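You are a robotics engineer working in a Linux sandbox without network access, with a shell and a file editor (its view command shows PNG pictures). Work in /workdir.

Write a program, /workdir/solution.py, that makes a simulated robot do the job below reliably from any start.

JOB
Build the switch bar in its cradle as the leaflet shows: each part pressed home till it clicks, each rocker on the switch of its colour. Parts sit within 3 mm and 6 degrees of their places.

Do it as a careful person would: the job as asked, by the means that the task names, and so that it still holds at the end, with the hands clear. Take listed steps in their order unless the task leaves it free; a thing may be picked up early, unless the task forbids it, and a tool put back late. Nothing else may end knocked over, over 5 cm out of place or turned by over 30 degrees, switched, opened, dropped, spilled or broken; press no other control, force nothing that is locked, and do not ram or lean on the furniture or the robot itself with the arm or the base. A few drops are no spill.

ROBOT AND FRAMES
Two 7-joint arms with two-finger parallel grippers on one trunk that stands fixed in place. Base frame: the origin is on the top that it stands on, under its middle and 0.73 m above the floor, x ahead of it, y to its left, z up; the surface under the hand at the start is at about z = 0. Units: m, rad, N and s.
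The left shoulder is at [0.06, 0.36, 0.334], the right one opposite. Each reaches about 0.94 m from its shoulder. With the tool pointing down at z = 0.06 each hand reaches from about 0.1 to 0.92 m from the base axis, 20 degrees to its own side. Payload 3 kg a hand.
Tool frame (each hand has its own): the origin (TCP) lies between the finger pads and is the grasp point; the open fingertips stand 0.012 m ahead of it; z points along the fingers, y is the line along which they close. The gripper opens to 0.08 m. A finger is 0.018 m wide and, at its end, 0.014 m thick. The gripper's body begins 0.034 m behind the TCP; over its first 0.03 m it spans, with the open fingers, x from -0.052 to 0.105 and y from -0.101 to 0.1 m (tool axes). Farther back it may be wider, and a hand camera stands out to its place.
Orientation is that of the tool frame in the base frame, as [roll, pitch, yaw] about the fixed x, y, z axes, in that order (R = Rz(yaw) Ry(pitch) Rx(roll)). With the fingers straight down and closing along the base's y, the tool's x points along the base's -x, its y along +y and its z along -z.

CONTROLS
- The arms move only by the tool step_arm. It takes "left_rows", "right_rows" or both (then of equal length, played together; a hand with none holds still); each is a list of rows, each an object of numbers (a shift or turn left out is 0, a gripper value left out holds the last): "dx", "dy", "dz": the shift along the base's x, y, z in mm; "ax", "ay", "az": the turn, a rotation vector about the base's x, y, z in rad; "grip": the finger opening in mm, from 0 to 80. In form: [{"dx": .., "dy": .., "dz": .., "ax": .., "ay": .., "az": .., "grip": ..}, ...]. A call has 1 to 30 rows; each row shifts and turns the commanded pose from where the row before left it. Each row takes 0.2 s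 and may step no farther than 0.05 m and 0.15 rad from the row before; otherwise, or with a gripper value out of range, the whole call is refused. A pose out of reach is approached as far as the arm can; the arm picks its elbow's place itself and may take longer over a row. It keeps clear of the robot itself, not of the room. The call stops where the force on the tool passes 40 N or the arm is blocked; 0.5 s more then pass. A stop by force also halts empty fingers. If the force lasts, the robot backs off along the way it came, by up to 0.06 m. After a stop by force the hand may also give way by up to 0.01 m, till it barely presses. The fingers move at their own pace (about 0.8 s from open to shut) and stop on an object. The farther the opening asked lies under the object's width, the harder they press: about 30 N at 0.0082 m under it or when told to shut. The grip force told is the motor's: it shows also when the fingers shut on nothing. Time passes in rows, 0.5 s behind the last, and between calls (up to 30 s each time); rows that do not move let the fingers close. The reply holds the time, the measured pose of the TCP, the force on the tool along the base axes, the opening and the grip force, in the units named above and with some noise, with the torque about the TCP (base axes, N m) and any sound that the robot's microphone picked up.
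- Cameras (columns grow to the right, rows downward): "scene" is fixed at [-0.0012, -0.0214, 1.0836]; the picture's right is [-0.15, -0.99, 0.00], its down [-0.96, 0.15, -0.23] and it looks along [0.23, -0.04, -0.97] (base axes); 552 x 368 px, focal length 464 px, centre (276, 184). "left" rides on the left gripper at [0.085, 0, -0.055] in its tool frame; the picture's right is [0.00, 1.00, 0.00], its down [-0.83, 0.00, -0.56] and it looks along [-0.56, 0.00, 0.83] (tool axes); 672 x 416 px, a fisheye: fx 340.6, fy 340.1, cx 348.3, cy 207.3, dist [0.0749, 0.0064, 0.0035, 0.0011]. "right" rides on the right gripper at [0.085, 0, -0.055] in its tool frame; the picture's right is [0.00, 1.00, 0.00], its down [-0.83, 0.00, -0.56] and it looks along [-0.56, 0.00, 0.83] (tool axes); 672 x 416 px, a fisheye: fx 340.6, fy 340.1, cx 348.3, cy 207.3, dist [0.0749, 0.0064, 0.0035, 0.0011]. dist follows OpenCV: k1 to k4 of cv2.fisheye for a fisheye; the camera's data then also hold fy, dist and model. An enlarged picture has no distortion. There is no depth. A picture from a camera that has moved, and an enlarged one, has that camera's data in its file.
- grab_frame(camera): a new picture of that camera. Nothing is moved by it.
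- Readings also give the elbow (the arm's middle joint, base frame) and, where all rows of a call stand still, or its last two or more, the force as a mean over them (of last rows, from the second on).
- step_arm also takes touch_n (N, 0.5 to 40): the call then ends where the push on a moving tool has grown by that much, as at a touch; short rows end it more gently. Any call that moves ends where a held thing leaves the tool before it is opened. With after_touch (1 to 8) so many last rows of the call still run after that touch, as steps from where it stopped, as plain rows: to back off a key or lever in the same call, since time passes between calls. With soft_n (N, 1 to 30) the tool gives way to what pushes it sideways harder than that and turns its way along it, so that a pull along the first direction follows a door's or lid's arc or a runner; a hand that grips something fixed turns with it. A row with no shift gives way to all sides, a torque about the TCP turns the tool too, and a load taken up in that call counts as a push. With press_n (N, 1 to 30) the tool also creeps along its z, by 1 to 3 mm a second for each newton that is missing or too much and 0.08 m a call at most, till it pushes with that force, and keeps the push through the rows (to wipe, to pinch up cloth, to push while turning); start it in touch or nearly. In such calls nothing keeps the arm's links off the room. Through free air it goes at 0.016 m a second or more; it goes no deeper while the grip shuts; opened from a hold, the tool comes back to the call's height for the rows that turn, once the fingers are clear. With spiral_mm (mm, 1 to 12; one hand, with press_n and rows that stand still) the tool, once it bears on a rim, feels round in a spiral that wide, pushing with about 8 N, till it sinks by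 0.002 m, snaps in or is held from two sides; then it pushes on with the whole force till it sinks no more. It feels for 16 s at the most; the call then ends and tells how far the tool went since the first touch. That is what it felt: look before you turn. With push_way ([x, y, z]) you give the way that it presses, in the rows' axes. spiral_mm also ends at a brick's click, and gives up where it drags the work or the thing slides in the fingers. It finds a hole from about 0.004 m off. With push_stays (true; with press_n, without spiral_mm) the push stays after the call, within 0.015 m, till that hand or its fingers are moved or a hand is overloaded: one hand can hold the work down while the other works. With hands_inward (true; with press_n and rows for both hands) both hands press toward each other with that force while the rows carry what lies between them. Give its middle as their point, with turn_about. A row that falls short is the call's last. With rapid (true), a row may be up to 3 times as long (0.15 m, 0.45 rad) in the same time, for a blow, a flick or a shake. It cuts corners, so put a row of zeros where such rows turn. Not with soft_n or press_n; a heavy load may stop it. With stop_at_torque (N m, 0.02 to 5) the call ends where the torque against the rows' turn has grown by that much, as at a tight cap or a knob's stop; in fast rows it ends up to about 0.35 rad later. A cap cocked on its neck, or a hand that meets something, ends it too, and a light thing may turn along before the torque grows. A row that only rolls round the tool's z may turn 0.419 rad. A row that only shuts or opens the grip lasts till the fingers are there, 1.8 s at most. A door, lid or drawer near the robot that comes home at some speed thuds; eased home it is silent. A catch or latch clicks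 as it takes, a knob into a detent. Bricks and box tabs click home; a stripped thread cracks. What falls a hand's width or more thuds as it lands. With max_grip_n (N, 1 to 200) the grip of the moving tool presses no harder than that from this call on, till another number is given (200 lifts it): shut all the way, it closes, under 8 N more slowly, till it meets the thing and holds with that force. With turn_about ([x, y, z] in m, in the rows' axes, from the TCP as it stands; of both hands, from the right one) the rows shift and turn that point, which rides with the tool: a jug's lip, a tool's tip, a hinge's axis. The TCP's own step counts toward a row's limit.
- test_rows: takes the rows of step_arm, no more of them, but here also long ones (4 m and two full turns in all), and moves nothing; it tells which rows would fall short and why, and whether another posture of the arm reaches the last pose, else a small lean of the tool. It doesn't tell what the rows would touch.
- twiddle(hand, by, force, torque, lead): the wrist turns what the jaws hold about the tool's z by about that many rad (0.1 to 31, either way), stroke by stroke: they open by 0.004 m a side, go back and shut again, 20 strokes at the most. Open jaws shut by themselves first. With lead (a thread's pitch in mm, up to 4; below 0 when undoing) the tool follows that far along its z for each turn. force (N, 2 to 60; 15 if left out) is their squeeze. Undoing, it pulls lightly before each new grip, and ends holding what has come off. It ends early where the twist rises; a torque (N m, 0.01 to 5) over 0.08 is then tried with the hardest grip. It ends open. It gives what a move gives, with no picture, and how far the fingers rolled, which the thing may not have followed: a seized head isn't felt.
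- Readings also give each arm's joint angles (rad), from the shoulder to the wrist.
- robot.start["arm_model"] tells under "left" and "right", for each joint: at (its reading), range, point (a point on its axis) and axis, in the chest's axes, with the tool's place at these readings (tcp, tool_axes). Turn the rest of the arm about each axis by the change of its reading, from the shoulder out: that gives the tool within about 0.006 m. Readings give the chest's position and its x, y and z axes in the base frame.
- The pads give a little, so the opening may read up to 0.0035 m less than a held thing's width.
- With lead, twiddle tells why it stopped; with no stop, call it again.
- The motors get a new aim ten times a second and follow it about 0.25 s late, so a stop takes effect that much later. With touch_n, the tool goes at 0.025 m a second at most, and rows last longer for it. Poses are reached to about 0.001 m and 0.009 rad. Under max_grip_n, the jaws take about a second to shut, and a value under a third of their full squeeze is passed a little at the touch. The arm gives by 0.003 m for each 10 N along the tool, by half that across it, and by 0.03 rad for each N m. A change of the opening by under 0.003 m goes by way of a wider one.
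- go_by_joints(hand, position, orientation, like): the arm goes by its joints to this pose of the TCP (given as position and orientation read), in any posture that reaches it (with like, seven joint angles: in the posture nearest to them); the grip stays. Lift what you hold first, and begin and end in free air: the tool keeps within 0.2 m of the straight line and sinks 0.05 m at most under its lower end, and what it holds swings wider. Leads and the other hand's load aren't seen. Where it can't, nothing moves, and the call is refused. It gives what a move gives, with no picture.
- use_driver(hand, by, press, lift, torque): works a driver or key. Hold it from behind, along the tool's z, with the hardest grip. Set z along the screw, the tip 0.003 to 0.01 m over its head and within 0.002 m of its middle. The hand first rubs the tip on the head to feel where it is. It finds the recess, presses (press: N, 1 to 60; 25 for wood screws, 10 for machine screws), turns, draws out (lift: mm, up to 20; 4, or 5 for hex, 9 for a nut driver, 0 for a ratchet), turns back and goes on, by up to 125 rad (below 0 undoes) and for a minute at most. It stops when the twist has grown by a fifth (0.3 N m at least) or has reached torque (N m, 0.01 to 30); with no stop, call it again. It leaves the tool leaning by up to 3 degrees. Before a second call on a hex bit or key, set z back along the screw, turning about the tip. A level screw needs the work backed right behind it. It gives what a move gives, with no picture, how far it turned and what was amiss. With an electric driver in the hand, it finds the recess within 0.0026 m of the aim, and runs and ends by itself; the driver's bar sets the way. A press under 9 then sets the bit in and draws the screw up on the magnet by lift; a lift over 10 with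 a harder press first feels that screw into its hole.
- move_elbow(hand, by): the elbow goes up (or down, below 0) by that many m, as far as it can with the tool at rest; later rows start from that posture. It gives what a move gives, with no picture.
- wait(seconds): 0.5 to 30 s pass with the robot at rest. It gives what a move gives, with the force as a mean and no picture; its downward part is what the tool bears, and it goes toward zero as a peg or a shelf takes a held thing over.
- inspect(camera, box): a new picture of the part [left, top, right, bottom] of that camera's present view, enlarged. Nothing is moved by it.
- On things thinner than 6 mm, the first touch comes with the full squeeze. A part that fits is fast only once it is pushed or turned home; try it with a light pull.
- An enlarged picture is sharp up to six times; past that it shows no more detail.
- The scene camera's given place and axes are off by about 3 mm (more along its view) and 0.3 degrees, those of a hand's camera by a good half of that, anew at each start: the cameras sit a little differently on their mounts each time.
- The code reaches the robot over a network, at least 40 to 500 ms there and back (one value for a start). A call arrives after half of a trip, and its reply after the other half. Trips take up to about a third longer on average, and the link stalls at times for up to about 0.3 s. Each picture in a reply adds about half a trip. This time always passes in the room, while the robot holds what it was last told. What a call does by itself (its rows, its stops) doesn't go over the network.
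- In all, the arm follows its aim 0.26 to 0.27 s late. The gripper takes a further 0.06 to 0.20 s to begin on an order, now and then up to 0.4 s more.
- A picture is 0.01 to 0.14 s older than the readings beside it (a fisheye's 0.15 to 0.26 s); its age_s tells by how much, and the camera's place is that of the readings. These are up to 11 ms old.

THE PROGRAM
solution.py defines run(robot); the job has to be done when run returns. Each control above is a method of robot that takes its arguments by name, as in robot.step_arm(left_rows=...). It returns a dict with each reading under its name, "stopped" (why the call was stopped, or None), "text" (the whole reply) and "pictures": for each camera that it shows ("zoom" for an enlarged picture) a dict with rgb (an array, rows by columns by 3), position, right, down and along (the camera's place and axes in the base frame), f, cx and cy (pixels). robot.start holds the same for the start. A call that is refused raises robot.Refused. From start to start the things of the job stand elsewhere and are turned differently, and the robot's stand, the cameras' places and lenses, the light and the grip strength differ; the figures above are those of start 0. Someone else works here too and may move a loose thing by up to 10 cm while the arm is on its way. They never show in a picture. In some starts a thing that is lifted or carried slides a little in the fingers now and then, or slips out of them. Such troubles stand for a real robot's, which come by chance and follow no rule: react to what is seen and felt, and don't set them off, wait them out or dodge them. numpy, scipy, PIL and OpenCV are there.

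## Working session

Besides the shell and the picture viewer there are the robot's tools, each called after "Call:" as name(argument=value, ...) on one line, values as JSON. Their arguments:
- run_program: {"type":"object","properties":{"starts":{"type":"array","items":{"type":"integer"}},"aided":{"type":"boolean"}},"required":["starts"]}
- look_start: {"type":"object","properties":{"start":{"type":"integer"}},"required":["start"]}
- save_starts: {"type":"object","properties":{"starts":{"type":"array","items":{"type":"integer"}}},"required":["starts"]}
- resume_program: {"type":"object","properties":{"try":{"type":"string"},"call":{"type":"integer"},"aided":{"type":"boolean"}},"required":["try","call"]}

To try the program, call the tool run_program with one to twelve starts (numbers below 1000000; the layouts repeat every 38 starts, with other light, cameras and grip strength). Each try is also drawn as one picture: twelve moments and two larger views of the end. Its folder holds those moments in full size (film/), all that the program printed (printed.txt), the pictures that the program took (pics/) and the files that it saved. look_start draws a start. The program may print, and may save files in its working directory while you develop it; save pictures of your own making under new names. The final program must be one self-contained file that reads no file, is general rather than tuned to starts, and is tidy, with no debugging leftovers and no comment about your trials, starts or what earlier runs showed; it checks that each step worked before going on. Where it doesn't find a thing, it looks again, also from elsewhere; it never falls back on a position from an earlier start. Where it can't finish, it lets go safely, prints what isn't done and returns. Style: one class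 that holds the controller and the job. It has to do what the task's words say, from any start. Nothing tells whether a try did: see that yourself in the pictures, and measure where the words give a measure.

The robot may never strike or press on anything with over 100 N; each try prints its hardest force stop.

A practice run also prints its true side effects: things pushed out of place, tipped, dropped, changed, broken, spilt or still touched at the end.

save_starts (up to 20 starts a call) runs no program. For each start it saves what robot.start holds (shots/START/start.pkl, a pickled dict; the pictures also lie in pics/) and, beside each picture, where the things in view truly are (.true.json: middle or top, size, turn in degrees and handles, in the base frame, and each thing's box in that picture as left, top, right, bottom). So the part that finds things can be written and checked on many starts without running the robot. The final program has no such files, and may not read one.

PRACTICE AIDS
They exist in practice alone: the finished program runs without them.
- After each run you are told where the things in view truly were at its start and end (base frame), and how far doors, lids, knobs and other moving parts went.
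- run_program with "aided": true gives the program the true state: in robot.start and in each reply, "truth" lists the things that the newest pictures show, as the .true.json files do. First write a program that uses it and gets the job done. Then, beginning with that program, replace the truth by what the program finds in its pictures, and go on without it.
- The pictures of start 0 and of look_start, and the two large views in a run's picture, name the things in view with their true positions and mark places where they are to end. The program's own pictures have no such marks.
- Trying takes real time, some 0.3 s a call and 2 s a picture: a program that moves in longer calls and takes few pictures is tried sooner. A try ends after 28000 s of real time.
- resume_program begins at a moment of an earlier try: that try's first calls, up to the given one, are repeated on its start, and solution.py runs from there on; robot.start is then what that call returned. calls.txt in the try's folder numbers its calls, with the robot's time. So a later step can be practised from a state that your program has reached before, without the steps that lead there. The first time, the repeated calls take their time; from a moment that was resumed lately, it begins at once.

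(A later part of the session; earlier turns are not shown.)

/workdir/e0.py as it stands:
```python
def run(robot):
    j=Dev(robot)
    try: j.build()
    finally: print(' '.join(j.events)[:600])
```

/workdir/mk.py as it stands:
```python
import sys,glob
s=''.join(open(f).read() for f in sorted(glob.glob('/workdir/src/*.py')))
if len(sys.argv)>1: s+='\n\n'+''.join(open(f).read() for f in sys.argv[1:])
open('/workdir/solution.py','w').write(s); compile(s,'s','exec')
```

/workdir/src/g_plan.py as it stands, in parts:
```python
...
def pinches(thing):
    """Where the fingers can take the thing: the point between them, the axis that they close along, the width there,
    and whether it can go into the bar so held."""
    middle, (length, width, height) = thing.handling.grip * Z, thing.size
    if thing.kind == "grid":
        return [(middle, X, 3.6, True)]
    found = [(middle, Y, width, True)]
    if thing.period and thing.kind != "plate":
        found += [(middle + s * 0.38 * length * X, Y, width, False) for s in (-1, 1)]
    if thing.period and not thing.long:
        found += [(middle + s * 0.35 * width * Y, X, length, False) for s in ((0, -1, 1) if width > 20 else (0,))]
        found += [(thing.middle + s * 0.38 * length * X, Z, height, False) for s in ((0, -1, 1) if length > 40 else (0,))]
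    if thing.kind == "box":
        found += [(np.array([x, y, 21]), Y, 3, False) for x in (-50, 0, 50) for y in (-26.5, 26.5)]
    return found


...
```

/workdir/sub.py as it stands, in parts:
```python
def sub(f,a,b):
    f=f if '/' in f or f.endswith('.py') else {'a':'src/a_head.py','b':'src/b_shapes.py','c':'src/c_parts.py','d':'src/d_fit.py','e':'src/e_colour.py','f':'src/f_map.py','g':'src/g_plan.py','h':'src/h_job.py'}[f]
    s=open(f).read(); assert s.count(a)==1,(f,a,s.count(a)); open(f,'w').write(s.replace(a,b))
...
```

Call:
run_program(starts=[125,132], aided=true)

```text
start 125: the program ran to its end; ended at 842 s after 472 calls; force stops 0; side effects: none; picture: runs/053_start125/film.png
truly, at the start (base frame, m): grey back box middle [0.322, 0.163, 0.013], turned -71.0 degrees; red terminal strip middle [0.131, -0.135, 0.008], turned 65.0 degrees; blue terminal strip middle [0.258, -0.372, 0.008], turned -76.0 degrees; black grid middle [0.44, 0.1, 0.015], turned -90.0 degrees; black pilot module middle [0.075, 0.13, 0.014], turned 134.0 degrees; red switch module middle [0.347, -0.11, 0.013], turned 111.0 degrees; blue switch module middle [0.223, 0.144, 0.013], turned -72.0 degrees; grey dimmer module middle [0.076, -0.013, 0.014], turned 0.0 degrees; white outlet module middle [0.13, 0.095, 0.011], turned 21.0 degrees; white outlet module middle [0.332, -0.004, 0.011], turned 109.0 degrees; white face plate middle [0.44, -0.12, 0.015], turned -90.0 degrees; orange lens middle [0.461, -0.246, 0.007], turned 121.0 degrees; red rocker middle [0.181, -0.046, 0.006], turned -55.0 degrees; blue rocker middle [0.295, -0.183, 0.006], turned 44.0 degrees; cream dimmer knob middle [0.33, -0.058, 0.008], turned 54.0 degrees; switch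 bar leaflet middle [0.593, 0.014, 0.133], turned -91.0 degrees
truly, at the end (base frame, m): grey back box middle [0.245, -0.011, 0.021], turned -90.0 degrees; black grid middle [0.245, -0.011, 0.034], turned -90.0 degrees; black pilot module middle [0.245, 0.049, 0.043], turned 90.0 degrees; red switch module middle [0.246, 0.025, 0.042], turned 90.0 degrees; blue switch module middle [0.246, 0.001, 0.042], turned -90.0 degrees; grey dimmer module middle [0.246, -0.023, 0.043], turned -90.0 degrees; white outlet module middle [0.246, -0.047, 0.04], turned -90.0 degrees; white outlet module middle [0.246, -0.07, 0.04], turned 90.0 degrees; white face plate middle [0.245, -0.011, 0.043], turned -89.0 degrees; orange lens middle [0.245, 0.049, 0.057], turned -108.0 degrees; red rocker middle [0.246, 0.025, 0.056], turned 91.0 degrees; blue rocker middle [0.246, 0.001, 0.056], turned 91.0 degrees; cream dimmer knob middle [0.246, -0.023, 0.058], turned 130.0 degrees; yellow bulb middle [0.385, 0.61, 0.041], turned -90.0 degrees; yellow fuse middle [0.37, 0.525, 0.014], turned -90.0 degrees; wooden lamp base middle [0.255, 0.57, 0.017], turned -90.0 degrees
The switch bar is built.
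blue strip:reloc lens:gone red rocker:reloc

start 132: the program ran to its end; ended at 1327 s after 851 calls; force stops 0; side effects: none; picture: runs/053_start132/film.png
truly, at the start (base frame, m): grey back box middle [0.178, 0.039, 0.013], turned -85.0 degrees; red terminal strip middle [0.171, -0.308, 0.008], turned -100.0 degrees; blue terminal strip middle [0.228, -0.489, 0.008], turned -121.0 degrees; black grid middle [0.482, -0.07, 0.015], turned -90.0 degrees; black pilot module middle [0.41, -0.059, 0.014], turned 124.0 degrees; red switch module middle [0.29, -0.03, 0.013], turned -37.0 degrees; blue switch module middle [0.163, -0.14, 0.013], turned 69.0 degrees; grey dimmer module middle [0.207, -0.2, 0.014], turned 169.0 degrees; white outlet module middle [0.399, 0.036, 0.011], turned -71.0 degrees; white outlet module middle [0.487, 0.135, 0.011], turned -37.0 degrees; white face plate middle [0.483, -0.29, 0.015], turned -90.0 degrees; orange lens middle [0.382, -0.117, 0.007], turned 97.0 degrees; red rocker middle [0.391, -0.269, 0.006], turned 79.0 degrees; blue rocker middle [0.509, -0.438, 0.006], turned 62.0 degrees; cream dimmer knob middle [0.367, -0.346, 0.008], turned -122.0 degrees; switch bar leaflet middle [0.644, -0.207, 0.133], turned -89.0 degrees
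truly, at the end (base frame, m): grey back box middle [0.295, -0.21, 0.021], turned -90.0 degrees; black grid middle [0.295, -0.21, 0.034], turned -90.0 degrees; black pilot module middle [0.295, -0.15, 0.043], turned 90.0 degrees; red switch module middle [0.295, -0.174, 0.042], turned -90.0 degrees; blue switch module middle [0.295, -0.198, 0.042], turned 90.0 degrees; grey dimmer module middle [0.295, -0.222, 0.043], turned 90.0 degrees; white outlet module middle [0.295, -0.27, 0.04], turned -90.0 degrees; white outlet module middle [0.295, -0.246, 0.04], turned -90.0 degrees; white face plate middle [0.295, -0.21, 0.043], turned -90.0 degrees; orange lens middle [0.295, -0.15, 0.057], turned 157.0 degrees; red rocker middle [0.295, -0.174, 0.056], turned -90.0 degrees; blue rocker middle [0.295, -0.198, 0.056], turned -90.0 degrees; cream dimmer knob middle [0.295, -0.222, 0.058], turned -121.0 degrees; cream holder foot middle [0.335, 0.615, 0.012], turned -90.0 degrees; cream holder foot middle [0.26, 0.615, 0.012], turned -90.0 degrees; yellow bulb middle [0.435, 0.41, 0.041], turned -90.0 degrees
The switch bar is built.
red strip:reloc red strip:miss red strip:reach red strip:reloc red strip:joints blue strip:joints blue strip:joints blue strip:free blue strip:free blue strip:free blue strip:JOINTS? blue strip:JOINTS? blue strip:reach blue strip:reach blue strip:free blue strip:free blue strip:joints red rocker:reloc
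```

```bash
cd /workdir; grep -h "regrip\|^==" runs/053_start125/log.txt | tr '\n' ' '; echo; sed -n '/== red strip/,/== grid/p' runs/053_start132/log.txt | cut -c1-260 | awk '/^   test/{n++; next} {if(n) print "   (" n " tests)"; n=0; print}' | grep -v "^left_[wojef]\|^right_[wojef]\|^chest\|^time_s"
```

```text
== back box t 90.2    regrip w 55.6 == red strip t 139.5    regrip w 8.0 == blue strip t 190.6    regrip w 8.0 == grid t 259.2    regrip w 2.3 == pilot t 299.5    regrip w 35.2 == red switch t 354.8    regrip w 35.1 == blue switch t 392.5    regrip w 35.4 == dimmer t 430.1    regrip w 35.0 == first outlet t 472.6    regrip w 35.4 == second outlet t 516.8    regrip w 35.2 == face plate t 553.9    regrip w 57.3 == lens t 593.3    regrip w 14.7 == red rocker t 687.0    regrip w 27.2 == blue rocker t 757.1    regrip w 27.3 == knob t 795.5    regrip w 18.8 
== red strip t 175.5
   (79 tests)
 plan t=201.6 left seats=False cost 108 strain 60 pitch 45 roll 0 w9 open 26 at [ 171.7 -307.8    0. ] tests 80 cpu 4
  ## EVENT reloc
 hover v19 True [-0.2  0.3  0.   0.   0.  -0.2]
 take False w 26.7 [ 35.7   0.5 -36.9   0.2   0.1   0.2]
  ## EVENT miss
   (36 tests)
   ! 264.2 ['left hand out of reach, approached as far as the arm can: row 1']
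  ## EVENT reach
left_position: [0.1754, -0.2817, 0.0709]
left hand out of reach, approached as far as the arm can: row 1
right_position: [0.3279, -0.6009, 0.3597]
   elbow 440 -> 467 (494) 20s [0.871, 0.915, 0.269, 1.744, -1.681, -0.438, -2.375]
   elbow 557 -> 629 (640) 2s [1.946, 0.668, -2.731, 2.566, 0.267, 1.216, -0.26]
   (133 tests)
 plan t=278.6 left seats=False cost 126 strain 45 pitch -26 roll 0 w9 open 26 at [ 171.3 -308.     0. ] tests 170 cpu 6
  ## EVENT reloc
  ## EVENT joints
   q [0.785, -0.459, 0.014, 2.519, 0.009, 1.084, -0.623]
 hover v20 True [0.1 0.8 0.  0.  0.  0.1]
 take True w 8.3 [-0.9  0.5  0.6  0.1 -0.   0.2]
   elbow 608 -> 623 (629) 2s [0.335, 0.26, 0.812, 2.67, 0.836, 0.361, -2.29]
 examine v25 [171.3 -29.9   7.5] 0.76 [171.2 -29.4   7.5] tilt 0
 find v25 True [191.1 -17.   75.1] [171.2 -29.4   0.    0.    0.   30.8]
   truth {'name': 'red terminal strip', 'centre': [0.171, -0.029, 0.008], 'size': [0.064, 0.009, 0.015], 'yaw': -149.0, 'tilt': 0, 'foot_top_z': [0.0, 0.015]}
 plan t=425.3 left seats=True cost 0 strain 0 pitch 0 roll 0 w9 open 21 at [171.2 -29.4   0. ] tests 0 cpu 0
 hover v26 True [ 0.5  0.3  0.   0.   0.  -0.1]
 take True w 7.8 [-0.2  0.5 -0.4 -0.   0.1 -0.1]
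 grip v27 [-0.2 -0.5  0.4  0.  -0.1  0.2] bias [ 1.3 -0.  -0.9 -0.2  0.5  0.1] agree 0.89
 slid v28 [-0.3 -0.   0.2 -0.  -0.3 -0. ] w 7.8
    {'touch_n': 5} 5 True [ 0.1 -1.  16.5 -0.2  0.4 -0.1] F [0.2, 0.0, -0.3] 
   ! 463.4 ['heard: snap']
    {'touch_n': 10} 21 False [-0.2 -0.1 -0.   0.2  0.4 -0.1] F [-1.1, -3.2, -0.2] click
    {'press_n': 13} 4 True [-0.3 -0.2 -0.1  0.2  0.4 -0.1] F [-3.4, 1.7, 11.9] click
    open [-0.8  1.4 -2.1] F [0.4, -0.4, 0.6] w 16.2
   fake pop
    {'press_n': 19} 4 True [-0.3 -0.  -0.1 -0.1 -0.  -0. ] F [-5.2, 7.0, 18.8] 
   regrip w 8.1
    open [-1.   2.4 -2.3] F [-0.1, 0.8, 0.0] w 15.7
 home True
 bar v29 [-0.31, 0.11, -0.2] 0.88
== blue strip t 481.0
 plan t=492.4 right seats=True cost 19 strain 12 pitch -16 roll 0 w9 open 21 at [ 228.6 -489.3    0. ] tests 1 cpu 0
   (4 tests)
  ## EVENT joints
   q [-0.618, -0.459, -0.035, 2.515, -0.017, 1.087, -1.672]
   (2 tests)
  ## EVENT joints
   q [-0.747, 0.086, -0.347, 2.775, -2.566, -0.506, 0.478]
 hover v30 True [-0.6  0.6  0.   0.   0.   0.3]
 take True w 7.9 [-0.6  0.1 -0.6 -0.   0.   0. ]
 grip v31 [ 0.3 -0.1  0.6  0.1 -0.   0.1] bias [ 0.2 -0.1 -0.2 -0.1 -0.   0.1] agree 0.87
   (7 tests)
  ## EVENT free
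   free 1 [ 31.6 -25.2  43.6] [0. 0. 0.] [-0.656, 0.274, -0.421, 2.67, -2.349, -0.503, 0.283]
   (3 tests)
  ## EVENT free
   free 1 [ 33.2 -23.6  44.4] [0. 0. 0.] [-1.381, 0.237, 0.483, 2.477, -2.862, -0.574, 0.958]
   (10 tests)
  ## EVENT free
   free 8 [-0.6 -1.6 45.8] [ 0.  -0.  -0.5] [-2.463, 0.091, 1.529, 2.566, -2.784, -0.574, 1.368]
   (2 tests)
  ## EVENT JOINTS?
   q [-2.463, 0.091, 1.529, 2.566, -2.784, -0.574, 1.368]
   (2 tests)
  ## EVENT JOINTS?
   q [-2.463, 0.091, 1.529, 2.566, -2.784, -0.574, 1.368]
   ! 562.3 ['right hand out of reach, approached as far as the arm can: row 1']
  ## EVENT reach
left_position: [0.3295, 0.5999, 0.3623]
right_position: [0.171, -0.0296, 0.0643]
right hand out of reach, approached as far as the arm can: row 1
   elbow 583 -> 582 (636) 1s [0.829, 0.447, 0.127, 2.361, -2.576, -0.429, 0.944]
   ! 563.5 ['right hand out of reach, approached as far as the arm can: row 1']
  ## EVENT reach
left_position: [0.3295, 0.6, 0.3623]
right_position: [0.171, -0.0296, 0.0643]
right hand out of reach, approached as far as the arm can: row 1
   elbow 582 -> 582 (636) 1s [0.829, 0.447, 0.127, 2.361, -2.576, -0.429, 0.944]
   (3 tests)
  ## EVENT free
   free 1 [39.7 -6.8 44.8] [0. 0. 0.] [0.833, 0.363, 0.045, 2.314, -2.646, -0.572, 0.967]
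   (9 tests)
  ## EVENT free
   free 7 [38.9 -6.8 44.3] [ 0.   0.  -0.5] [0.805, 0.215, -0.033, 2.358, -2.602, -0.576, 1.339]
   (2 tests)
  ## EVENT joints
   q [0.749, -0.457, 0.047, 2.515, 0.024, 1.084, 1.068]
   elbow 598 -> 633 (639) 2s [-0.34, -0.653, -0.339, 2.58, -0.222, 1.192, 0.169]
 examine v36 [170.7 -29.3   7.5] 0.76 [170.6 -29.2   7.5] tilt 0
 find v36 True [171.  -29.6  64.4] [170.6 -29.2   0.    0.    0.  149.6]
   truth {'name': 'blue terminal strip', 'centre': [0.171, -0.029, 0.008], 'size': [0.064, 0.009, 0.015], 'yaw': -30.0, 'tilt': 0, 'foot_top_z': [0.0, 0.015]}
 plan t=631.9 left seats=True cost 0 strain 0 pitch 0 roll 0 w9 open 21 at [170.6 -29.2   0. ] tests 0 cpu 0
 hover v37 True [ 0.2 -0.3  0.   0.   0.  -0.1]
 take True w 8.1 [ 0.4  0.1  1.8 -0.   0.  -0.4]
 grip v38 [-0.1 -0.5 -1.8  0.  -0.   0.1] bias [ 1.4 -0.  -1.  -0.1  0.3  0.1] agree 0.82
 slid v39 [-0.4 -0.   0.3 -0.1 -0.6  0.1] w 8.1
    {'touch_n': 5} 5 True [-0.7 -0.2 14.   0.1 -0.2  0.2] F [0.8, -0.2, -0.2] 
   ! 675.9 ['heard: snap']
    {'touch_n': 10} 20 False [ 0.3 -0.7 -0.3  0.  -0.5  0.2] F [-0.3, -0.3, 0.4] click
    {'press_n': 13} 4 True [ 0.6 -1.1 -0.3  0.  -0.6  0.2] F [0.4, 1.1, 10.7] click
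    open [ 0.2  0.9 -2.7] F [1.7, 0.1, 2.2] w 14.9
   fake pop
    {'press_n': 19} 4 True [ 1.   0.3  0.1  0.1  0.  -0. ] F [-1.4, 5.5, 17.9] 
   regrip w 8.1
    open [-0.4  1.9 -2.1] F [1.8, -1.2, 3.2] w 15.6
 home True
 bar v40 [-0.42, -0.71, -0.23] 0.87
== grid t 694.4
```

```bash
cd /workdir; cat > ed.py <<'EOF'
from sub import *
sub('g','''        found += [(thing.middle + s * 0.38 * length * X, Z, height, False) for s in ((0, -1, 1) if length > 40 else (0,))]
''','''        found += [(thing.middle + s * length * X, Z, height, False) for s in ((0, -0.38, 0.38) if length > 40 else (0,))]
''')
EOF
python ed.py; awk 'length>120{print length}' src/*.py; sed -i 's/        found += \[(thing.middle + s \* length \* X, Z, height, False) for s in ((0, -0.38, 0.38) if length > 40 else (0,))\]/        found += [(thing.middle + x * X, Z, height, False) for x in ((0, -24, 24) if thing.kind == "strip" else (0,))]/' src/g_plan.py; awk 'length>120{print length}' src/*.py; grep -n "Z, height" src/g_plan.py; python mk.py dbg.py e0.py
```

```text
121
162:        found += [(thing.middle + x * X, Z, height, False) for x in ((0, -24, 24) if thing.kind == "strip" else (0,))]
```

Call:
run_program(starts=[98,99,100,101,102,103,104,105,106,107,108,109], aided=true)

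```text
start 98: the program ran to its end; ended at 679 s after 361 calls; force stops 0; side effects: none; picture: runs/054_start98/film.png
truly, at the start (base frame, m): grey back box middle [0.164, -0.138, 0.013], turned 94.0 degrees; red terminal strip middle [0.334, -0.328, 0.008], turned -118.0 degrees; blue terminal strip middle [0.377, -0.254, 0.008], turned -12.0 degrees; black grid middle [0.49, 0.1, 0.015], turned -90.0 degrees; black pilot module middle [0.381, -0.009, 0.014], turned -173.0 degrees; red switch module middle [0.193, 0.06, 0.013], turned -94.0 degrees; blue switch module middle [0.398, 0.051, 0.013], turned -150.0 degrees; grey dimmer module middle [0.396, 0.125, 0.014], turned 157.0 degrees; white outlet module middle [0.342, 0.167, 0.011], turned 150.0 degrees; white outlet module middle [0.207, 0.192, 0.011], turned 52.0 degrees; white face plate middle [0.49, -0.12, 0.015], turned -90.0 degrees; orange lens middle [0.345, -0.159, 0.007], turned 168.0 degrees; red rocker middle [0.326, -0.214, 0.006], turned -69.0 degrees; blue rocker middle [0.453, -0.276, 0.006], turned -62.0 degrees; cream dimmer knob middle [0.205, -0.006, 0.008], turned -136.0 degrees; switch bar leaflet middle [0.639, 0.008, 0.133], turned -89.0 degrees
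truly, at the end (base frame, m): grey back box middle [0.295, -0.01, 0.021], turned -90.0 degrees; blue terminal strip middle [0.295, -0.05, 0.019], turned 90.0 degrees; black grid middle [0.295, -0.01, 0.034], turned -90.0 degrees; black pilot module middle [0.295, 0.05, 0.043], turned -90.0 degrees; red switch module middle [0.295, 0.026, 0.042], turned -90.0 degrees; blue switch module middle [0.296, 0.002, 0.042], turned -90.0 degrees; grey dimmer module middle [0.296, -0.021, 0.043], turned 90.0 degrees; white outlet module middle [0.296, -0.046, 0.04], turned 90.0 degrees; white outlet module middle [0.296, -0.07, 0.04], turned -90.0 degrees; white face plate middle [0.295, -0.01, 0.043], turned -90.0 degrees; orange lens middle [0.295, 0.05, 0.057], turned -56.0 degrees; red rocker middle [0.295, 0.026, 0.056], turned -89.0 degrees; blue rocker middle [0.296, 0.002, 0.056], turned -89.0 degrees; cream dimmer knob middle [0.296, -0.021, 0.058], turned -30.0 degrees; yellow bulb middle [0.435, 0.61, 0.041], turned -90.0 degrees; wooden lamp base middle [0.305, 0.57, 0.017], turned -90.0 degrees
The switch bar is built.
blue switch:slid0 second outlet:slid-1 face plate:slid-0 face plate:spiral face plate:seat0.47

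start 99: the program ran to its end; ended at 812 s after 456 calls; force stops 0; side effects: none; picture: runs/054_start99/film.png
truly, at the start (base frame, m): grey back box middle [0.413, -0.016, 0.013], turned -90.0 degrees; red terminal strip middle [0.176, -0.05, 0.008], turned 81.0 degrees; blue terminal strip middle [0.243, -0.303, 0.008], turned 169.0 degrees; black grid middle [0.49, 0.1, 0.015], turned -90.0 degrees; black pilot module middle [0.466, 0.27, 0.014], turned 24.0 degrees; blue switch module middle [0.168, 0.048, 0.013], turned -12.0 degrees; grey dimmer module middle [0.415, 0.151, 0.014], turned 19.0 degrees; white outlet module middle [0.356, 0.23, 0.011], turned 85.0 degrees; white outlet module middle [0.315, -0.17, 0.011], turned 133.0 degrees; white face plate middle [0.49, -0.12, 0.015], turned -90.0 degrees; orange lens middle [0.388, -0.198, 0.007], turned 39.0 degrees; red rocker middle [0.231, -0.115, 0.006], turned 93.0 degrees; blue rocker middle [0.153, -0.163, 0.006], turned 171.0 degrees; cream dimmer knob middle [0.524, -0.249, 0.008], turned -96.0 degrees; brass lamp shell middle [0.405, 0.295, 0.013], turned -90.0 degrees; black skirt ring middle [0.405, 0.365, 0.014], turned -90.0 degrees
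truly, at the end (base frame, m): grey back box middle [0.295, -0.01, 0.021], turned -90.0 degrees; black grid middle [0.295, -0.01, 0.034], turned -90.0 degrees; black pilot module middle [0.295, 0.049, 0.043], turned -90.0 degrees; red switch module middle [0.295, 0.026, 0.042], turned 90.0 degrees; blue switch module middle [0.295, 0.002, 0.042], turned -90.0 degrees; grey dimmer module middle [0.295, -0.022, 0.043], turned 89.0 degrees; white outlet module middle [0.295, -0.07, 0.04], turned -90.0 degrees; white outlet module middle [0.295, -0.046, 0.04], turned 89.0 degrees; white face plate middle [0.295, -0.01, 0.043], turned -91.0 degrees; orange lens middle [0.295, 0.049, 0.057], turned 113.0 degrees; red rocker middle [0.295, 0.026, 0.056], turned -90.0 degrees; blue rocker middle [0.295, 0.002, 0.056], turned 90.0 degrees; cream dimmer knob middle [0.295, -0.022, 0.058], turned 158.0 degrees; yellow bulb middle [0.435, 0.61, 0.041], turned -90.0 degrees; wooden lamp base middle [0.305, 0.57, 0.017], turned -90.0 degrees; nightlight middle [0.267, -0.63, 0.01], turned -93.0 degrees
The switch bar is built.
back box:slid1 back box:slid3 back box:seat0.48 red strip:slid2 red switch:slid5 blue switch:gone blue switch:spiral dimmer:spiral first outlet:DROP(t4 d68 left58 z74) red rocker:reloc

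start 100: the program ran to its end; ended at 670 s after 367 calls; force stops 0; side effects: none; picture: runs/054_start100/film.png
truly, at the start (base frame, m): grey back box middle [0.158, -0.108, 0.013], turned -110.0 degrees; red terminal strip middle [0.377, -0.134, 0.008], turned 123.0 degrees; blue terminal strip middle [0.392, 0.035, 0.008], turned -82.0 degrees; black grid middle [0.487, 0.115, 0.015], turned -90.0 degrees; black pilot module middle [0.247, 0.247, 0.014], turned -23.0 degrees; red switch module middle [0.21, 0.339, 0.013], turned 118.0 degrees; blue switch module middle [0.393, 0.144, 0.013], turned -40.0 degrees; grey dimmer module middle [0.158, 0.046, 0.014], turned -138.0 degrees; white outlet module middle [0.182, 0.166, 0.011], turned -68.0 degrees; white outlet module middle [0.264, -0.058, 0.011], turned -176.0 degrees; white face plate middle [0.485, -0.105, 0.015], turned -90.0 degrees; orange lens middle [0.404, 0.221, 0.007], turned -122.0 degrees; red rocker middle [0.255, -0.131, 0.006], turned -23.0 degrees; blue rocker middle [0.309, -0.081, 0.006], turned 145.0 degrees; cream dimmer knob middle [0.413, -0.063, 0.008], turned 128.0 degrees; switch bar leaflet middle [0.639, 0.106, 0.133], turned -90.0 degrees
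truly, at the end (base frame, m): grey back box middle [0.294, 0.09, 0.021], turned -90.0 degrees; red terminal strip middle [0.294, 0.13, 0.019], turned 90.0 degrees; blue terminal strip middle [0.294, 0.05, 0.019], turned -90.0 degrees; black grid middle [0.294, 0.09, 0.034], turned -90.0 degrees; black pilot module middle [0.294, 0.15, 0.043], turned -90.0 degrees; red switch module middle [0.295, 0.126, 0.042], turned 90.0 degrees; blue switch module middle [0.295, 0.102, 0.042], turned -90.0 degrees; grey dimmer module middle [0.295, 0.078, 0.043], turned 90.0 degrees; white outlet module middle [0.295, 0.054, 0.04], turned -90.0 degrees; white outlet module middle [0.295, 0.03, 0.04], turned 90.0 degrees; white face plate middle [0.294, 0.09, 0.043], turned -90.0 degrees; orange lens middle [0.294, 0.15, 0.057], turned 118.0 degrees; red rocker middle [0.295, 0.126, 0.056], turned 90.0 degrees; blue rocker middle [0.295, 0.102, 0.056], turned 90.0 degrees; cream dimmer knob middle [0.295, 0.078, 0.058], turned 158.0 degrees; yellow bulb middle [0.435, 0.71, 0.041], turned -90.0 degrees
The switch bar is built.
blue strip:joints red switch:reloc blue switch:slid4 face plate:POP

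start 101: the program ran to its end; ended at 803 s after 398 calls; force stops 0; side effects: none; picture: runs/054_start101/film.png
truly, at the start (base frame, m): grey back box middle [0.386, -0.026, 0.013], turned -89.0 degrees; red terminal strip middle [0.316, -0.207, 0.008], turned -14.0 degrees; blue terminal strip middle [0.542, -0.245, 0.008], turned -27.0 degrees; black grid middle [0.49, 0.1, 0.015], turned -90.0 degrees; black pilot module middle [0.209, -0.031, 0.014], turned 94.0 degrees; red switch module middle [0.16, 0.072, 0.013], turned -164.0 degrees; blue switch module middle [0.092, 0.107, 0.013], turned 68.0 degrees; grey dimmer module middle [0.33, 0.199, 0.014], turned 5.0 degrees; white outlet module middle [0.478, 0.348, 0.011], turned -74.0 degrees; white outlet module middle [0.493, 0.247, 0.011], turned 35.0 degrees; white face plate middle [0.49, -0.12, 0.015], turned -90.0 degrees; red rocker middle [0.114, -0.048, 0.006], turned -17.0 degrees; blue rocker middle [0.286, -0.345, 0.006], turned 123.0 degrees; cream dimmer knob middle [0.459, -0.355, 0.008], turned -103.0 degrees; black skirt ring middle [0.405, 0.365, 0.014], turned -90.0 degrees; red fuse middle [0.42, 0.425, 0.014], turned -90.0 degrees
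truly, at the end (base frame, m): grey back box middle [0.295, -0.01, 0.021], turned -90.0 degrees; blue terminal strip middle [0.295, -0.05, 0.019], turned 90.0 degrees; black grid middle [0.295, -0.01, 0.034], turned -90.0 degrees; black pilot module middle [0.295, 0.049, 0.043], turned 90.0 degrees; red switch module middle [0.296, 0.026, 0.042], turned 90.0 degrees; blue switch module middle [0.296, 0.002, 0.042], turned -90.0 degrees; grey dimmer module middle [0.296, -0.022, 0.043], turned -90.0 degrees; white outlet module middle [0.296, -0.046, 0.04], turned -90.0 degrees; white outlet module middle [0.296, -0.071, 0.04], turned -90.0 degrees; white face plate middle [0.295, -0.01, 0.043], turned -90.0 degrees; orange lens middle [0.295, 0.049, 0.057], turned 67.0 degrees; red rocker middle [0.296, 0.026, 0.056], turned 90.0 degrees; blue rocker middle [0.296, 0.002, 0.056], turned 90.0 degrees; cream dimmer knob middle [0.296, -0.022, 0.058], turned -45.0 degrees; yellow bulb middle [0.435, 0.61, 0.041], turned -90.0 degrees; wooden lamp base middle [0.305, 0.57, 0.017], turned -90.0 degrees
The switch bar is built.
red strip:slid-2 red strip:spiral blue strip:reloc first outlet:reloc first outlet:seat0.54 knob:gone

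start 102: the program ran to its end; ended at 1070 s after 534 calls; force stops 0; side effects: none; picture: runs/054_start102/film.png
truly, at the start (base frame, m): grey back box middle [0.397, 0.048, 0.013], turned -99.0 degrees; red terminal strip middle [0.24, -0.146, 0.008], turned -111.0 degrees; blue terminal strip middle [0.107, -0.038, 0.008], turned -86.0 degrees; black grid middle [0.493, 0.135, 0.015], turned -89.0 degrees; black pilot module middle [0.317, 0.202, 0.014], turned -116.0 degrees; red switch module middle [0.218, 0.107, 0.013], turned 31.0 degrees; blue switch module middle [0.501, 0.304, 0.013], turned 62.0 degrees; grey dimmer module middle [0.378, -0.15, 0.014], turned -48.0 degrees; white outlet module middle [0.383, 0.188, 0.011], turned -9.0 degrees; white outlet module middle [0.147, 0.092, 0.011], turned 139.0 degrees; white face plate middle [0.498, -0.085, 0.015], turned -89.0 degrees; orange lens middle [0.252, -0.216, 0.007], turned 147.0 degrees; red rocker middle [0.189, -0.149, 0.006], turned -177.0 degrees; blue rocker middle [0.407, -0.212, 0.006], turned 167.0 degrees; cream dimmer knob middle [0.403, -0.097, 0.008], turned -41.0 degrees; switch bar leaflet middle [0.646, 0.055, 0.133], turned -90.0 degrees
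truly, at the end (base frame, m): grey back box middle [0.419, -0.205, 0.013], turned -3.0 degrees; black grid middle [0.419, -0.205, 0.026], turned -4.0 degrees; black pilot module middle [0.359, -0.2, 0.035], turned -4.0 degrees; red switch module middle [0.383, -0.202, 0.034], turned -4.0 degrees; blue switch module middle [0.408, -0.203, 0.037], turned -4.0 degrees; grey dimmer module middle [0.431, -0.206, 0.035], turned -4.0 degrees; white outlet module middle [0.478, -0.208, 0.032], turned -4.0 degrees; white outlet module middle [0.454, -0.206, 0.032], turned 176.0 degrees; white face plate middle [0.419, -0.205, 0.035], turned -4.0 degrees; orange lens middle [0.359, -0.2, 0.049], turned -67.0 degrees; red rocker middle [0.383, -0.202, 0.048], turned -4.0 degrees; blue rocker middle [0.41, -0.202, 0.051], turned -4.0 degrees; cream dimmer knob middle [0.401, -0.115, 0.008], turned -1.0 degrees; yellow bulb middle [0.435, 0.66, 0.041], turned -90.0 degrees; wooden lamp base middle [0.305, 0.62, 0.017], turned -90.0 degrees; nightlight middle [0.267, -0.58, 0.01], turned -93.0 degrees
Not fitted: blue rocker, knob
red strip:joints red strip:JOINTS? red strip:slid2 blue strip:reloc blue strip:joints blue switch:reloc blue switch:slid6 dimmer:slid2 red rocker:slid1 blue rocker:slid3 blue rocker:slid-0 blue rocker:spiral blue rocker:slid-1 blue rocker:spiral blue rocker:nothome blue rocker:tilt180 blue rocker:tilt180 blue rocker:roll blue rocker:roll blue rocker:miss blue rocker:roll blue rocker:roll blue rocker:miss blue rocker:roll blue rocker:roll blue rocker:miss blue rocker:roll blue rocker:miss blue rocker:roll blue rocker:roll blue rocker:roll blue rocker:roll blue rocker:roll blue rocker:roll blue

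start 103: the program ran to its end; ended at 707 s after 381 calls; force stops 0; side effects: none; picture: runs/054_start103/film.png
truly, at the start (base frame, m): grey back box middle [0.336, -0.03, 0.013], turned -95.0 degrees; red terminal strip middle [0.376, -0.186, 0.008], turned -77.0 degrees; blue terminal strip middle [0.051, -0.154, 0.008], turned 73.0 degrees; black grid middle [0.44, 0.15, 0.015], turned -90.0 degrees; black pilot module middle [0.354, 0.184, 0.014], turned -54.0 degrees; red switch module middle [0.176, 0.082, 0.013], turned 107.0 degrees; blue switch module middle [0.137, 0.186, 0.013], turned -119.0 degrees; grey dimmer module middle [0.456, 0.293, 0.014], turned 112.0 degrees; white outlet module middle [0.358, 0.267, 0.011], turned 68.0 degrees; white outlet module middle [0.097, 0.077, 0.011], turned -47.0 degrees; white face plate middle [0.44, -0.07, 0.015], turned -90.0 degrees; orange lens middle [0.121, -0.081, 0.007], turned 98.0 degrees; red rocker middle [0.269, -0.267, 0.006], turned 22.0 degrees; blue rocker middle [0.367, -0.268, 0.006], turned -38.0 degrees; cream dimmer knob middle [0.297, -0.187, 0.008], turned 66.0 degrees; switch bar leaflet middle [0.596, 0.035, 0.133], turned -90.0 degrees
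truly, at the end (base frame, m): grey back box middle [0.244, 0.041, 0.021], turned -90.0 degrees; black grid middle [0.244, 0.041, 0.034], turned -90.0 degrees; black pilot module middle [0.245, 0.101, 0.043], turned -90.0 degrees; red switch module middle [0.245, 0.077, 0.042], turned -90.0 degrees; blue switch module middle [0.245, 0.053, 0.042], turned 90.0 degrees; grey dimmer module middle [0.245, 0.029, 0.043], turned 90.0 degrees; white outlet module middle [0.245, -0.019, 0.04], turned 90.0 degrees; white outlet module middle [0.245, 0.005, 0.04], turned 90.0 degrees; white face plate middle [0.244, 0.041, 0.043], turned -90.0 degrees; orange lens middle [0.245, 0.101, 0.057], turned 38.0 degrees; red rocker middle [0.245, 0.077, 0.056], turned 90.0 degrees; blue rocker middle [0.245, 0.053, 0.056], turned 90.0 degrees; cream dimmer knob middle [0.245, 0.028, 0.058], turned 155.0 degrees; yellow bulb middle [0.385, 0.66, 0.041], turned -90.0 degrees; yellow fuse middle [0.37, 0.575, 0.014], turned -90.0 degrees; blue fuse middle [0.37, 0.525, 0.014], turned -90.0 degrees
The switch bar is built.
red switch:reloc first outlet:reloc

start 104: the program ran to its end; ended at 727 s after 403 calls; force stops 0; side effects: none; picture: runs/054_start104/film.png
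truly, at the start (base frame, m): grey back box middle [0.394, -0.025, 0.013], turned 94.0 degrees; red terminal strip middle [0.249, -0.178, 0.008], turned 10.0 degrees; blue terminal strip middle [0.432, -0.416, 0.008], turned -43.0 degrees; black grid middle [0.481, 0.039, 0.015], turned -91.0 degrees; black pilot module middle [0.281, 0.134, 0.014], turned 69.0 degrees; red switch module middle [0.193, 0.204, 0.013], turned -135.0 degrees; blue switch module middle [0.378, 0.181, 0.013], turned 59.0 degrees; grey dimmer module middle [0.202, 0.02, 0.014], turned -73.0 degrees; white outlet module middle [0.488, 0.166, 0.011], turned -91.0 degrees; white outlet module middle [0.174, -0.07, 0.011], turned -71.0 degrees; white face plate middle [0.479, -0.181, 0.015], turned -91.0 degrees; orange lens middle [0.215, -0.13, 0.007], turned 73.0 degrees; red rocker middle [0.232, 0.077, 0.006], turned 86.0 degrees; blue rocker middle [0.147, -0.213, 0.006], turned 159.0 degrees; cream dimmer knob middle [0.123, -0.094, 0.008], turned 106.0 degrees; black skirt ring middle [0.405, 0.315, 0.014], turned -90.0 degrees
truly, at the end (base frame, m): grey back box middle [0.295, -0.06, 0.021], turned -90.0 degrees; black grid middle [0.295, -0.06, 0.034], turned -90.0 degrees; black pilot module middle [0.296, 0.0, 0.043], turned 90.0 degrees; red switch module middle [0.296, -0.024, 0.042], turned 90.0 degrees; blue switch module middle [0.296, -0.048, 0.042], turned 90.0 degrees; grey dimmer module middle [0.296, -0.072, 0.043], turned -90.0 degrees; white outlet module middle [0.296, -0.12, 0.04], turned -90.0 degrees; white outlet module middle [0.296, -0.096, 0.04], turned -90.0 degrees; white face plate middle [0.295, -0.06, 0.043], turned -90.0 degrees; orange lens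 middle [0.296, 0.0, 0.057], turned 163.0 degrees; red rocker middle [0.296, -0.024, 0.056], turned 90.0 degrees; blue rocker middle [0.296, -0.048, 0.056], turned 90.0 degrees; cream dimmer knob middle [0.296, -0.072, 0.058], turned -119.0 degrees; yellow bulb middle [0.435, 0.56, 0.041], turned -90.0 degrees; wooden lamp base middle [0.305, 0.52, 0.017], turned -90.0 degrees; nightlight middle [0.267, -0.68, 0.01], turned -93.0 degrees
The switch bar is built.
red strip:reach blue strip:reach blue strip:reach blue strip:joints grid:seat0.41 red switch:reloc second outlet:reloc blue rocker:reloc blue rocker:seat0.40

start 105: the program ran to its end; ended at 763 s after 409 calls; force stops 0; side effects: none; picture: runs/054_start105/film.png
truly, at the start (base frame, m): grey back box middle [0.136, -0.117, 0.013], turned 95.0 degrees; red terminal strip middle [0.397, -0.214, 0.008], turned 37.0 degrees; blue terminal strip middle [0.518, -0.342, 0.008], turned -78.0 degrees; black grid middle [0.49, 0.031, 0.015], turned -89.0 degrees; black pilot module middle [0.203, 0.008, 0.014], turned -124.0 degrees; red switch module middle [0.377, 0.03, 0.013], turned 177.0 degrees; blue switch module middle [0.247, 0.136, 0.013], turned 105.0 degrees; grey dimmer module middle [0.327, 0.069, 0.014], turned 98.0 degrees; white outlet module middle [0.373, -0.071, 0.011], turned -136.0 degrees; white outlet module middle [0.231, -0.115, 0.011], turned -154.0 degrees; white face plate middle [0.496, -0.188, 0.015], turned -89.0 degrees; orange lens middle [0.456, -0.38, 0.007], turned -104.0 degrees; red rocker middle [0.384, -0.138, 0.006], turned 137.0 degrees; blue rocker middle [0.337, -0.275, 0.006], turned 108.0 degrees; cream dimmer knob middle [0.351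, -0.35, 0.008], turned 179.0 degrees; switch bar leaflet middle [0.647, -0.123, 0.133], turned -90.0 degrees
truly, at the end (base frame, m): grey back box middle [0.296, -0.11, 0.021], turned -90.0 degrees; red terminal strip middle [0.296, -0.07, 0.019], turned 90.0 degrees; blue terminal strip middle [0.296, -0.15, 0.019], turned -90.0 degrees; black grid middle [0.296, -0.11, 0.034], turned -90.0 degrees; black pilot module middle [0.296, -0.05, 0.043], turned -90.0 degrees; red switch module middle [0.296, -0.074, 0.042], turned 90.0 degrees; blue switch module middle [0.296, -0.098, 0.042], turned 90.0 degrees; grey dimmer module middle [0.296, -0.122, 0.043], turned 90.0 degrees; white outlet module middle [0.296, -0.17, 0.04], turned -90.0 degrees; white outlet module middle [0.296, -0.146, 0.04], turned -90.0 degrees; white face plate middle [0.296, -0.11, 0.043], turned -90.0 degrees; orange lens middle [0.296, -0.05, 0.057], turned -163.0 degrees; red rocker middle [0.296, -0.074, 0.056], turned -90.0 degrees; blue rocker middle [0.296, -0.098, 0.056], turned 90.0 degrees; cream dimmer knob middle [0.296, -0.122, 0.058], turned 164.0 degrees; yellow bulb middle [0.435, 0.51, 0.041], turned -90.0 degrees
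The switch bar is built.
blue strip:reloc grid:joints pilot:DROP(t5 d41 left67 z67) first outlet:slid2

start 106: the program ran to its end; ended at 747 s after 378 calls; force stops 0; side effects: none; picture: runs/054_start106/film.png
truly, at the start (base frame, m): grey back box middle [0.392, -0.104, 0.013], turned -94.0 degrees; red terminal strip middle [0.117, -0.181, 0.008], turned -115.0 degrees; blue terminal strip middle [0.433, -0.365, 0.008], turned -126.0 degrees; black grid middle [0.488, 0.021, 0.015], turned -91.0 degrees; black pilot module middle [0.207, -0.102, 0.014], turned -13.0 degrees; red switch module middle [0.297, 0.141, 0.013], turned -159.0 degrees; grey dimmer module middle [0.169, 0.214, 0.014], turned 51.0 degrees; white outlet module middle [0.355, 0.07, 0.011], turned -90.0 degrees; white outlet module middle [0.206, -0.186, 0.011], turned -97.0 degrees; white face plate middle [0.486, -0.199, 0.015], turned -91.0 degrees; orange lens middle [0.385, -0.258, 0.007], turned -48.0 degrees; red rocker middle [0.295, -0.323, 0.006], turned 110.0 degrees; blue rocker middle [0.367, -0.407, 0.006], turned 151.0 degrees; cream dimmer knob middle [0.202, -0.296, 0.008], turned 87.0 degrees; switch bar leaflet middle [0.636, -0.11, 0.133], turned -90.0 degrees; frame rest middle [0.487, -0.089, 0.005], turned -91.0 degrees
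truly, at the end (base frame, m): grey back box middle [0.296, -0.11, 0.021], turned -90.0 degrees; blue terminal strip middle [0.296, -0.15, 0.019], turned -90.0 degrees; black grid middle [0.296, -0.11, 0.034], turned -90.0 degrees; black pilot module middle [0.296, -0.05, 0.043], turned -90.0 degrees; red switch module middle [0.296, -0.074, 0.042], turned -90.0 degrees; blue switch module middle [0.296, -0.098, 0.042], turned 90.0 degrees; grey dimmer module middle [0.296, -0.122, 0.043], turned -90.0 degrees; white outlet module middle [0.295, -0.17, 0.04], turned -90.0 degrees; white outlet module middle [0.296, -0.146, 0.04], turned -91.0 degrees; white face plate middle [0.296, -0.11, 0.043], turned -90.0 degrees; orange lens middle [0.296, -0.05, 0.057], turned -138.0 degrees; red rocker middle [0.296, -0.074, 0.056], turned 89.0 degrees; blue rocker middle [0.296, -0.099, 0.056], turned -90.0 degrees; cream dimmer knob middle [0.296, -0.122, 0.058], turned 147.0 degrees; yellow bulb middle [0.435, 0.51, 0.041], turned -90.0 degrees; bulb stand middle [0.435, 0.57, 0.01], turned -90.0 degrees
The switch bar is built.
dimmer:reloc

start 107: the program ran to its end; ended at 680 s after 383 calls; force stops 0; side effects: none; picture: runs/054_start107/film.png
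truly, at the start (base frame, m): grey back box middle [0.4, -0.11, 0.013], turned -90.0 degrees; red terminal strip middle [0.263, -0.391, 0.008], turned 146.0 degrees; blue terminal strip middle [0.247, -0.28, 0.008], turned -118.0 degrees; black grid middle [0.49, 0.0, 0.015], turned -90.0 degrees; black pilot module middle [0.21, -0.109, 0.014], turned 114.0 degrees; red switch module middle [0.415, 0.066, 0.013], turned 115.0 degrees; blue switch module middle [0.191, 0.043, 0.013], turned -102.0 degrees; grey dimmer module middle [0.175, -0.032, 0.014], turned -127.0 degrees; white outlet module middle [0.343, 0.059, 0.011], turned -176.0 degrees; white face plate middle [0.49, -0.22, 0.015], turned -90.0 degrees; orange lens middle [0.387, -0.305, 0.007], turned -170.0 degrees; red rocker middle [0.348, -0.303, 0.006], turned 170.0 degrees; blue rocker middle [0.383, -0.257, 0.006], turned -94.0 degrees; cream dimmer knob middle [0.25, 0.034, 0.008], turned 68.0 degrees; switch bar leaflet middle [0.644, -0.092, 0.133], turned -91.0 degrees; frame rest middle [0.49, -0.11, 0.005], turned -90.0 degrees
truly, at the end (base frame, m): grey back box middle [0.295, -0.11, 0.021], turned -90.0 degrees; black grid middle [0.295, -0.11, 0.034], turned -90.0 degrees; black pilot module middle [0.295, -0.05, 0.043], turned 90.0 degrees; red switch module middle [0.296, -0.074, 0.042], turned 90.0 degrees; blue switch module middle [0.296, -0.098, 0.042], turned 90.0 degrees; grey dimmer module middle [0.296, -0.122, 0.043], turned -90.0 degrees; white outlet module middle [0.296, -0.146, 0.04], turned -90.0 degrees; white outlet module middle [0.296, -0.17, 0.04], turned -90.0 degrees; white face plate middle [0.295, -0.11, 0.043], turned -90.0 degrees; orange lens middle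 [0.295, -0.05, 0.057], turned -96.0 degrees; red rocker middle [0.296, -0.074, 0.056], turned -90.0 degrees; blue rocker middle [0.296, -0.098, 0.056], turned 91.0 degrees; cream dimmer knob middle [0.296, -0.121, 0.058], turned 9.0 degrees; yellow bulb middle [0.435, 0.51, 0.041], turned -90.0 degrees; bulb stand middle [0.435, 0.57, 0.01], turned -90.0 degrees; wooden lamp base middle [0.305, 0.47, 0.017], turned -90.0 degrees
The switch bar is built.
red strip:joints red strip:JOINTS? red strip:joints red strip:joints blue strip:reach blue strip:reach blue strip:joints lens:reach

start 108: the program ran to its end; ended at 687 s after 389 calls; force stops 0; side effects: none; picture: runs/054_start108/film.png
truly, at the start (base frame, m): grey back box middle [0.401, -0.052, 0.013], turned -87.0 degrees; red terminal strip middle [0.193, 0.014, 0.008], turned -54.0 degrees; blue terminal strip middle [0.23, -0.29, 0.008], turned -167.0 degrees; black grid middle [0.49, 0.1, 0.015], turned -90.0 degrees; black pilot module middle [0.101, 0.131, 0.014], turned -59.0 degrees; red switch module middle [0.237, 0.231, 0.013], turned -16.0 degrees; blue switch module middle [0.502, 0.274, 0.013], turned 2.0 degrees; grey dimmer module middle [0.387, 0.099, 0.014], turned 58.0 degrees; white outlet module middle [0.328, 0.16, 0.011], turned 87.0 degrees; white outlet module middle [0.252, 0.122, 0.011], turned -90.0 degrees; white face plate middle [0.49, -0.12, 0.015], turned -90.0 degrees; orange lens middle [0.155, -0.111, 0.007], turned -67.0 degrees; red rocker middle [0.318, -0.234, 0.006], turned 61.0 degrees; blue rocker middle [0.396, -0.293, 0.006], turned 133.0 degrees; cream dimmer knob middle [0.34, -0.163, 0.008], turned -45.0 degrees; switch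 bar leaflet middle [0.636, -0.01, 0.133], turned -90.0 degrees
truly, at the end (base frame, m): grey back box middle [0.294, -0.009, 0.021], turned -90.0 degrees; black grid middle [0.294, -0.009, 0.034], turned -90.0 degrees; black pilot module middle [0.295, 0.051, 0.043], turned -90.0 degrees; red switch module middle [0.295, 0.027, 0.042], turned -90.0 degrees; blue switch module middle [0.295, 0.003, 0.042], turned -90.0 degrees; grey dimmer module middle [0.295, -0.021, 0.043], turned 90.0 degrees; white outlet module middle [0.295, -0.069, 0.04], turned 90.0 degrees; white outlet module middle [0.295, -0.045, 0.04], turned -90.0 degrees; white face plate middle [0.294, -0.009, 0.043], turned -90.0 degrees; orange lens middle [0.295, 0.051, 0.057], turned 83.0 degrees; red rocker middle [0.295, 0.027, 0.056], turned 89.0 degrees; blue rocker middle [0.295, 0.003, 0.056], turned 90.0 degrees; cream dimmer knob middle [0.295, -0.021, 0.058], turned 74.0 degrees; yellow bulb middle [0.435, 0.61, 0.041], turned -90.0 degrees; wooden lamp base middle [0.305, 0.57, 0.017], turned -90.0 degrees; nightlight middle [0.268, -0.629, 0.01], turned -93.0 degrees
The switch bar is built.
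pilot:gone pilot:reach pilot:reach pilot:joints pilot:JOINTS?

start 109: the program ran to its end; ended at 648 s after 379 calls; force stops 0; side effects: none; picture: runs/054_start109/film.png
truly, at the start (base frame, m): red terminal strip middle [0.22, -0.003, 0.008], turned -94.0 degrees; blue terminal strip middle [0.349, 0.008, 0.008], turned -99.0 degrees; black grid middle [0.485, 0.036, 0.015], turned -92.0 degrees; black pilot module middle [0.212, 0.074, 0.014], turned -128.0 degrees; red switch module middle [0.412, 0.017, 0.013], turned 16.0 degrees; blue switch module middle [0.275, 0.141, 0.013], turned -173.0 degrees; grey dimmer module middle [0.33, 0.1, 0.014], turned 33.0 degrees; white outlet module middle [0.396, 0.139, 0.011], turned -32.0 degrees; white outlet module middle [0.513, 0.238, 0.011], turned 22.0 degrees; white face plate middle [0.479, -0.184, 0.015], turned -92.0 degrees; orange lens middle [0.376, -0.369, 0.007], turned -111.0 degrees; red rocker middle [0.379, -0.098, 0.006], turned 10.0 degrees; blue rocker middle [0.309, -0.372, 0.006], turned 94.0 degrees; cream dimmer knob middle [0.259, -0.213, 0.008], turned -42.0 degrees; switch bar leaflet middle [0.642, -0.035, 0.133], turned -90.0 degrees; test board leaflet middle [0.636, 0.52, 0.133], turned -90.0 degrees
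truly, at the end (base frame, m): grey back box middle [0.296, -0.06, 0.021], turned -90.0 degrees; blue terminal strip middle [0.296, -0.1, 0.019], turned -90.0 degrees; black grid middle [0.296, -0.06, 0.034], turned -90.0 degrees; black pilot module middle [0.296, 0.0, 0.043], turned 90.0 degrees; red switch module middle [0.296, -0.024, 0.042], turned -90.0 degrees; blue switch module middle [0.296, -0.048, 0.042], turned 90.0 degrees; grey dimmer module middle [0.296, -0.072, 0.043], turned -90.0 degrees; white outlet module middle [0.296, -0.096, 0.04], turned -90.0 degrees; white outlet module middle [0.296, -0.12, 0.04], turned -90.0 degrees; white face plate middle [0.296, -0.06, 0.043], turned -90.0 degrees; orange lens middle [0.296, 0.0, 0.057], turned -142.0 degrees; red rocker middle [0.296, -0.024, 0.056], turned 90.0 degrees; blue rocker middle [0.296, -0.048, 0.056], turned 89.0 degrees; cream dimmer knob middle [0.296, -0.072, 0.058], turned 2.0 degrees; yellow bulb middle [0.435, 0.56, 0.041], turned -90.0 degrees; wooden lamp base middle [0.305, 0.52, 0.017], turned -90.0 degrees
The switch bar is built.
back box:reloc back box:joints blue strip:reloc
```

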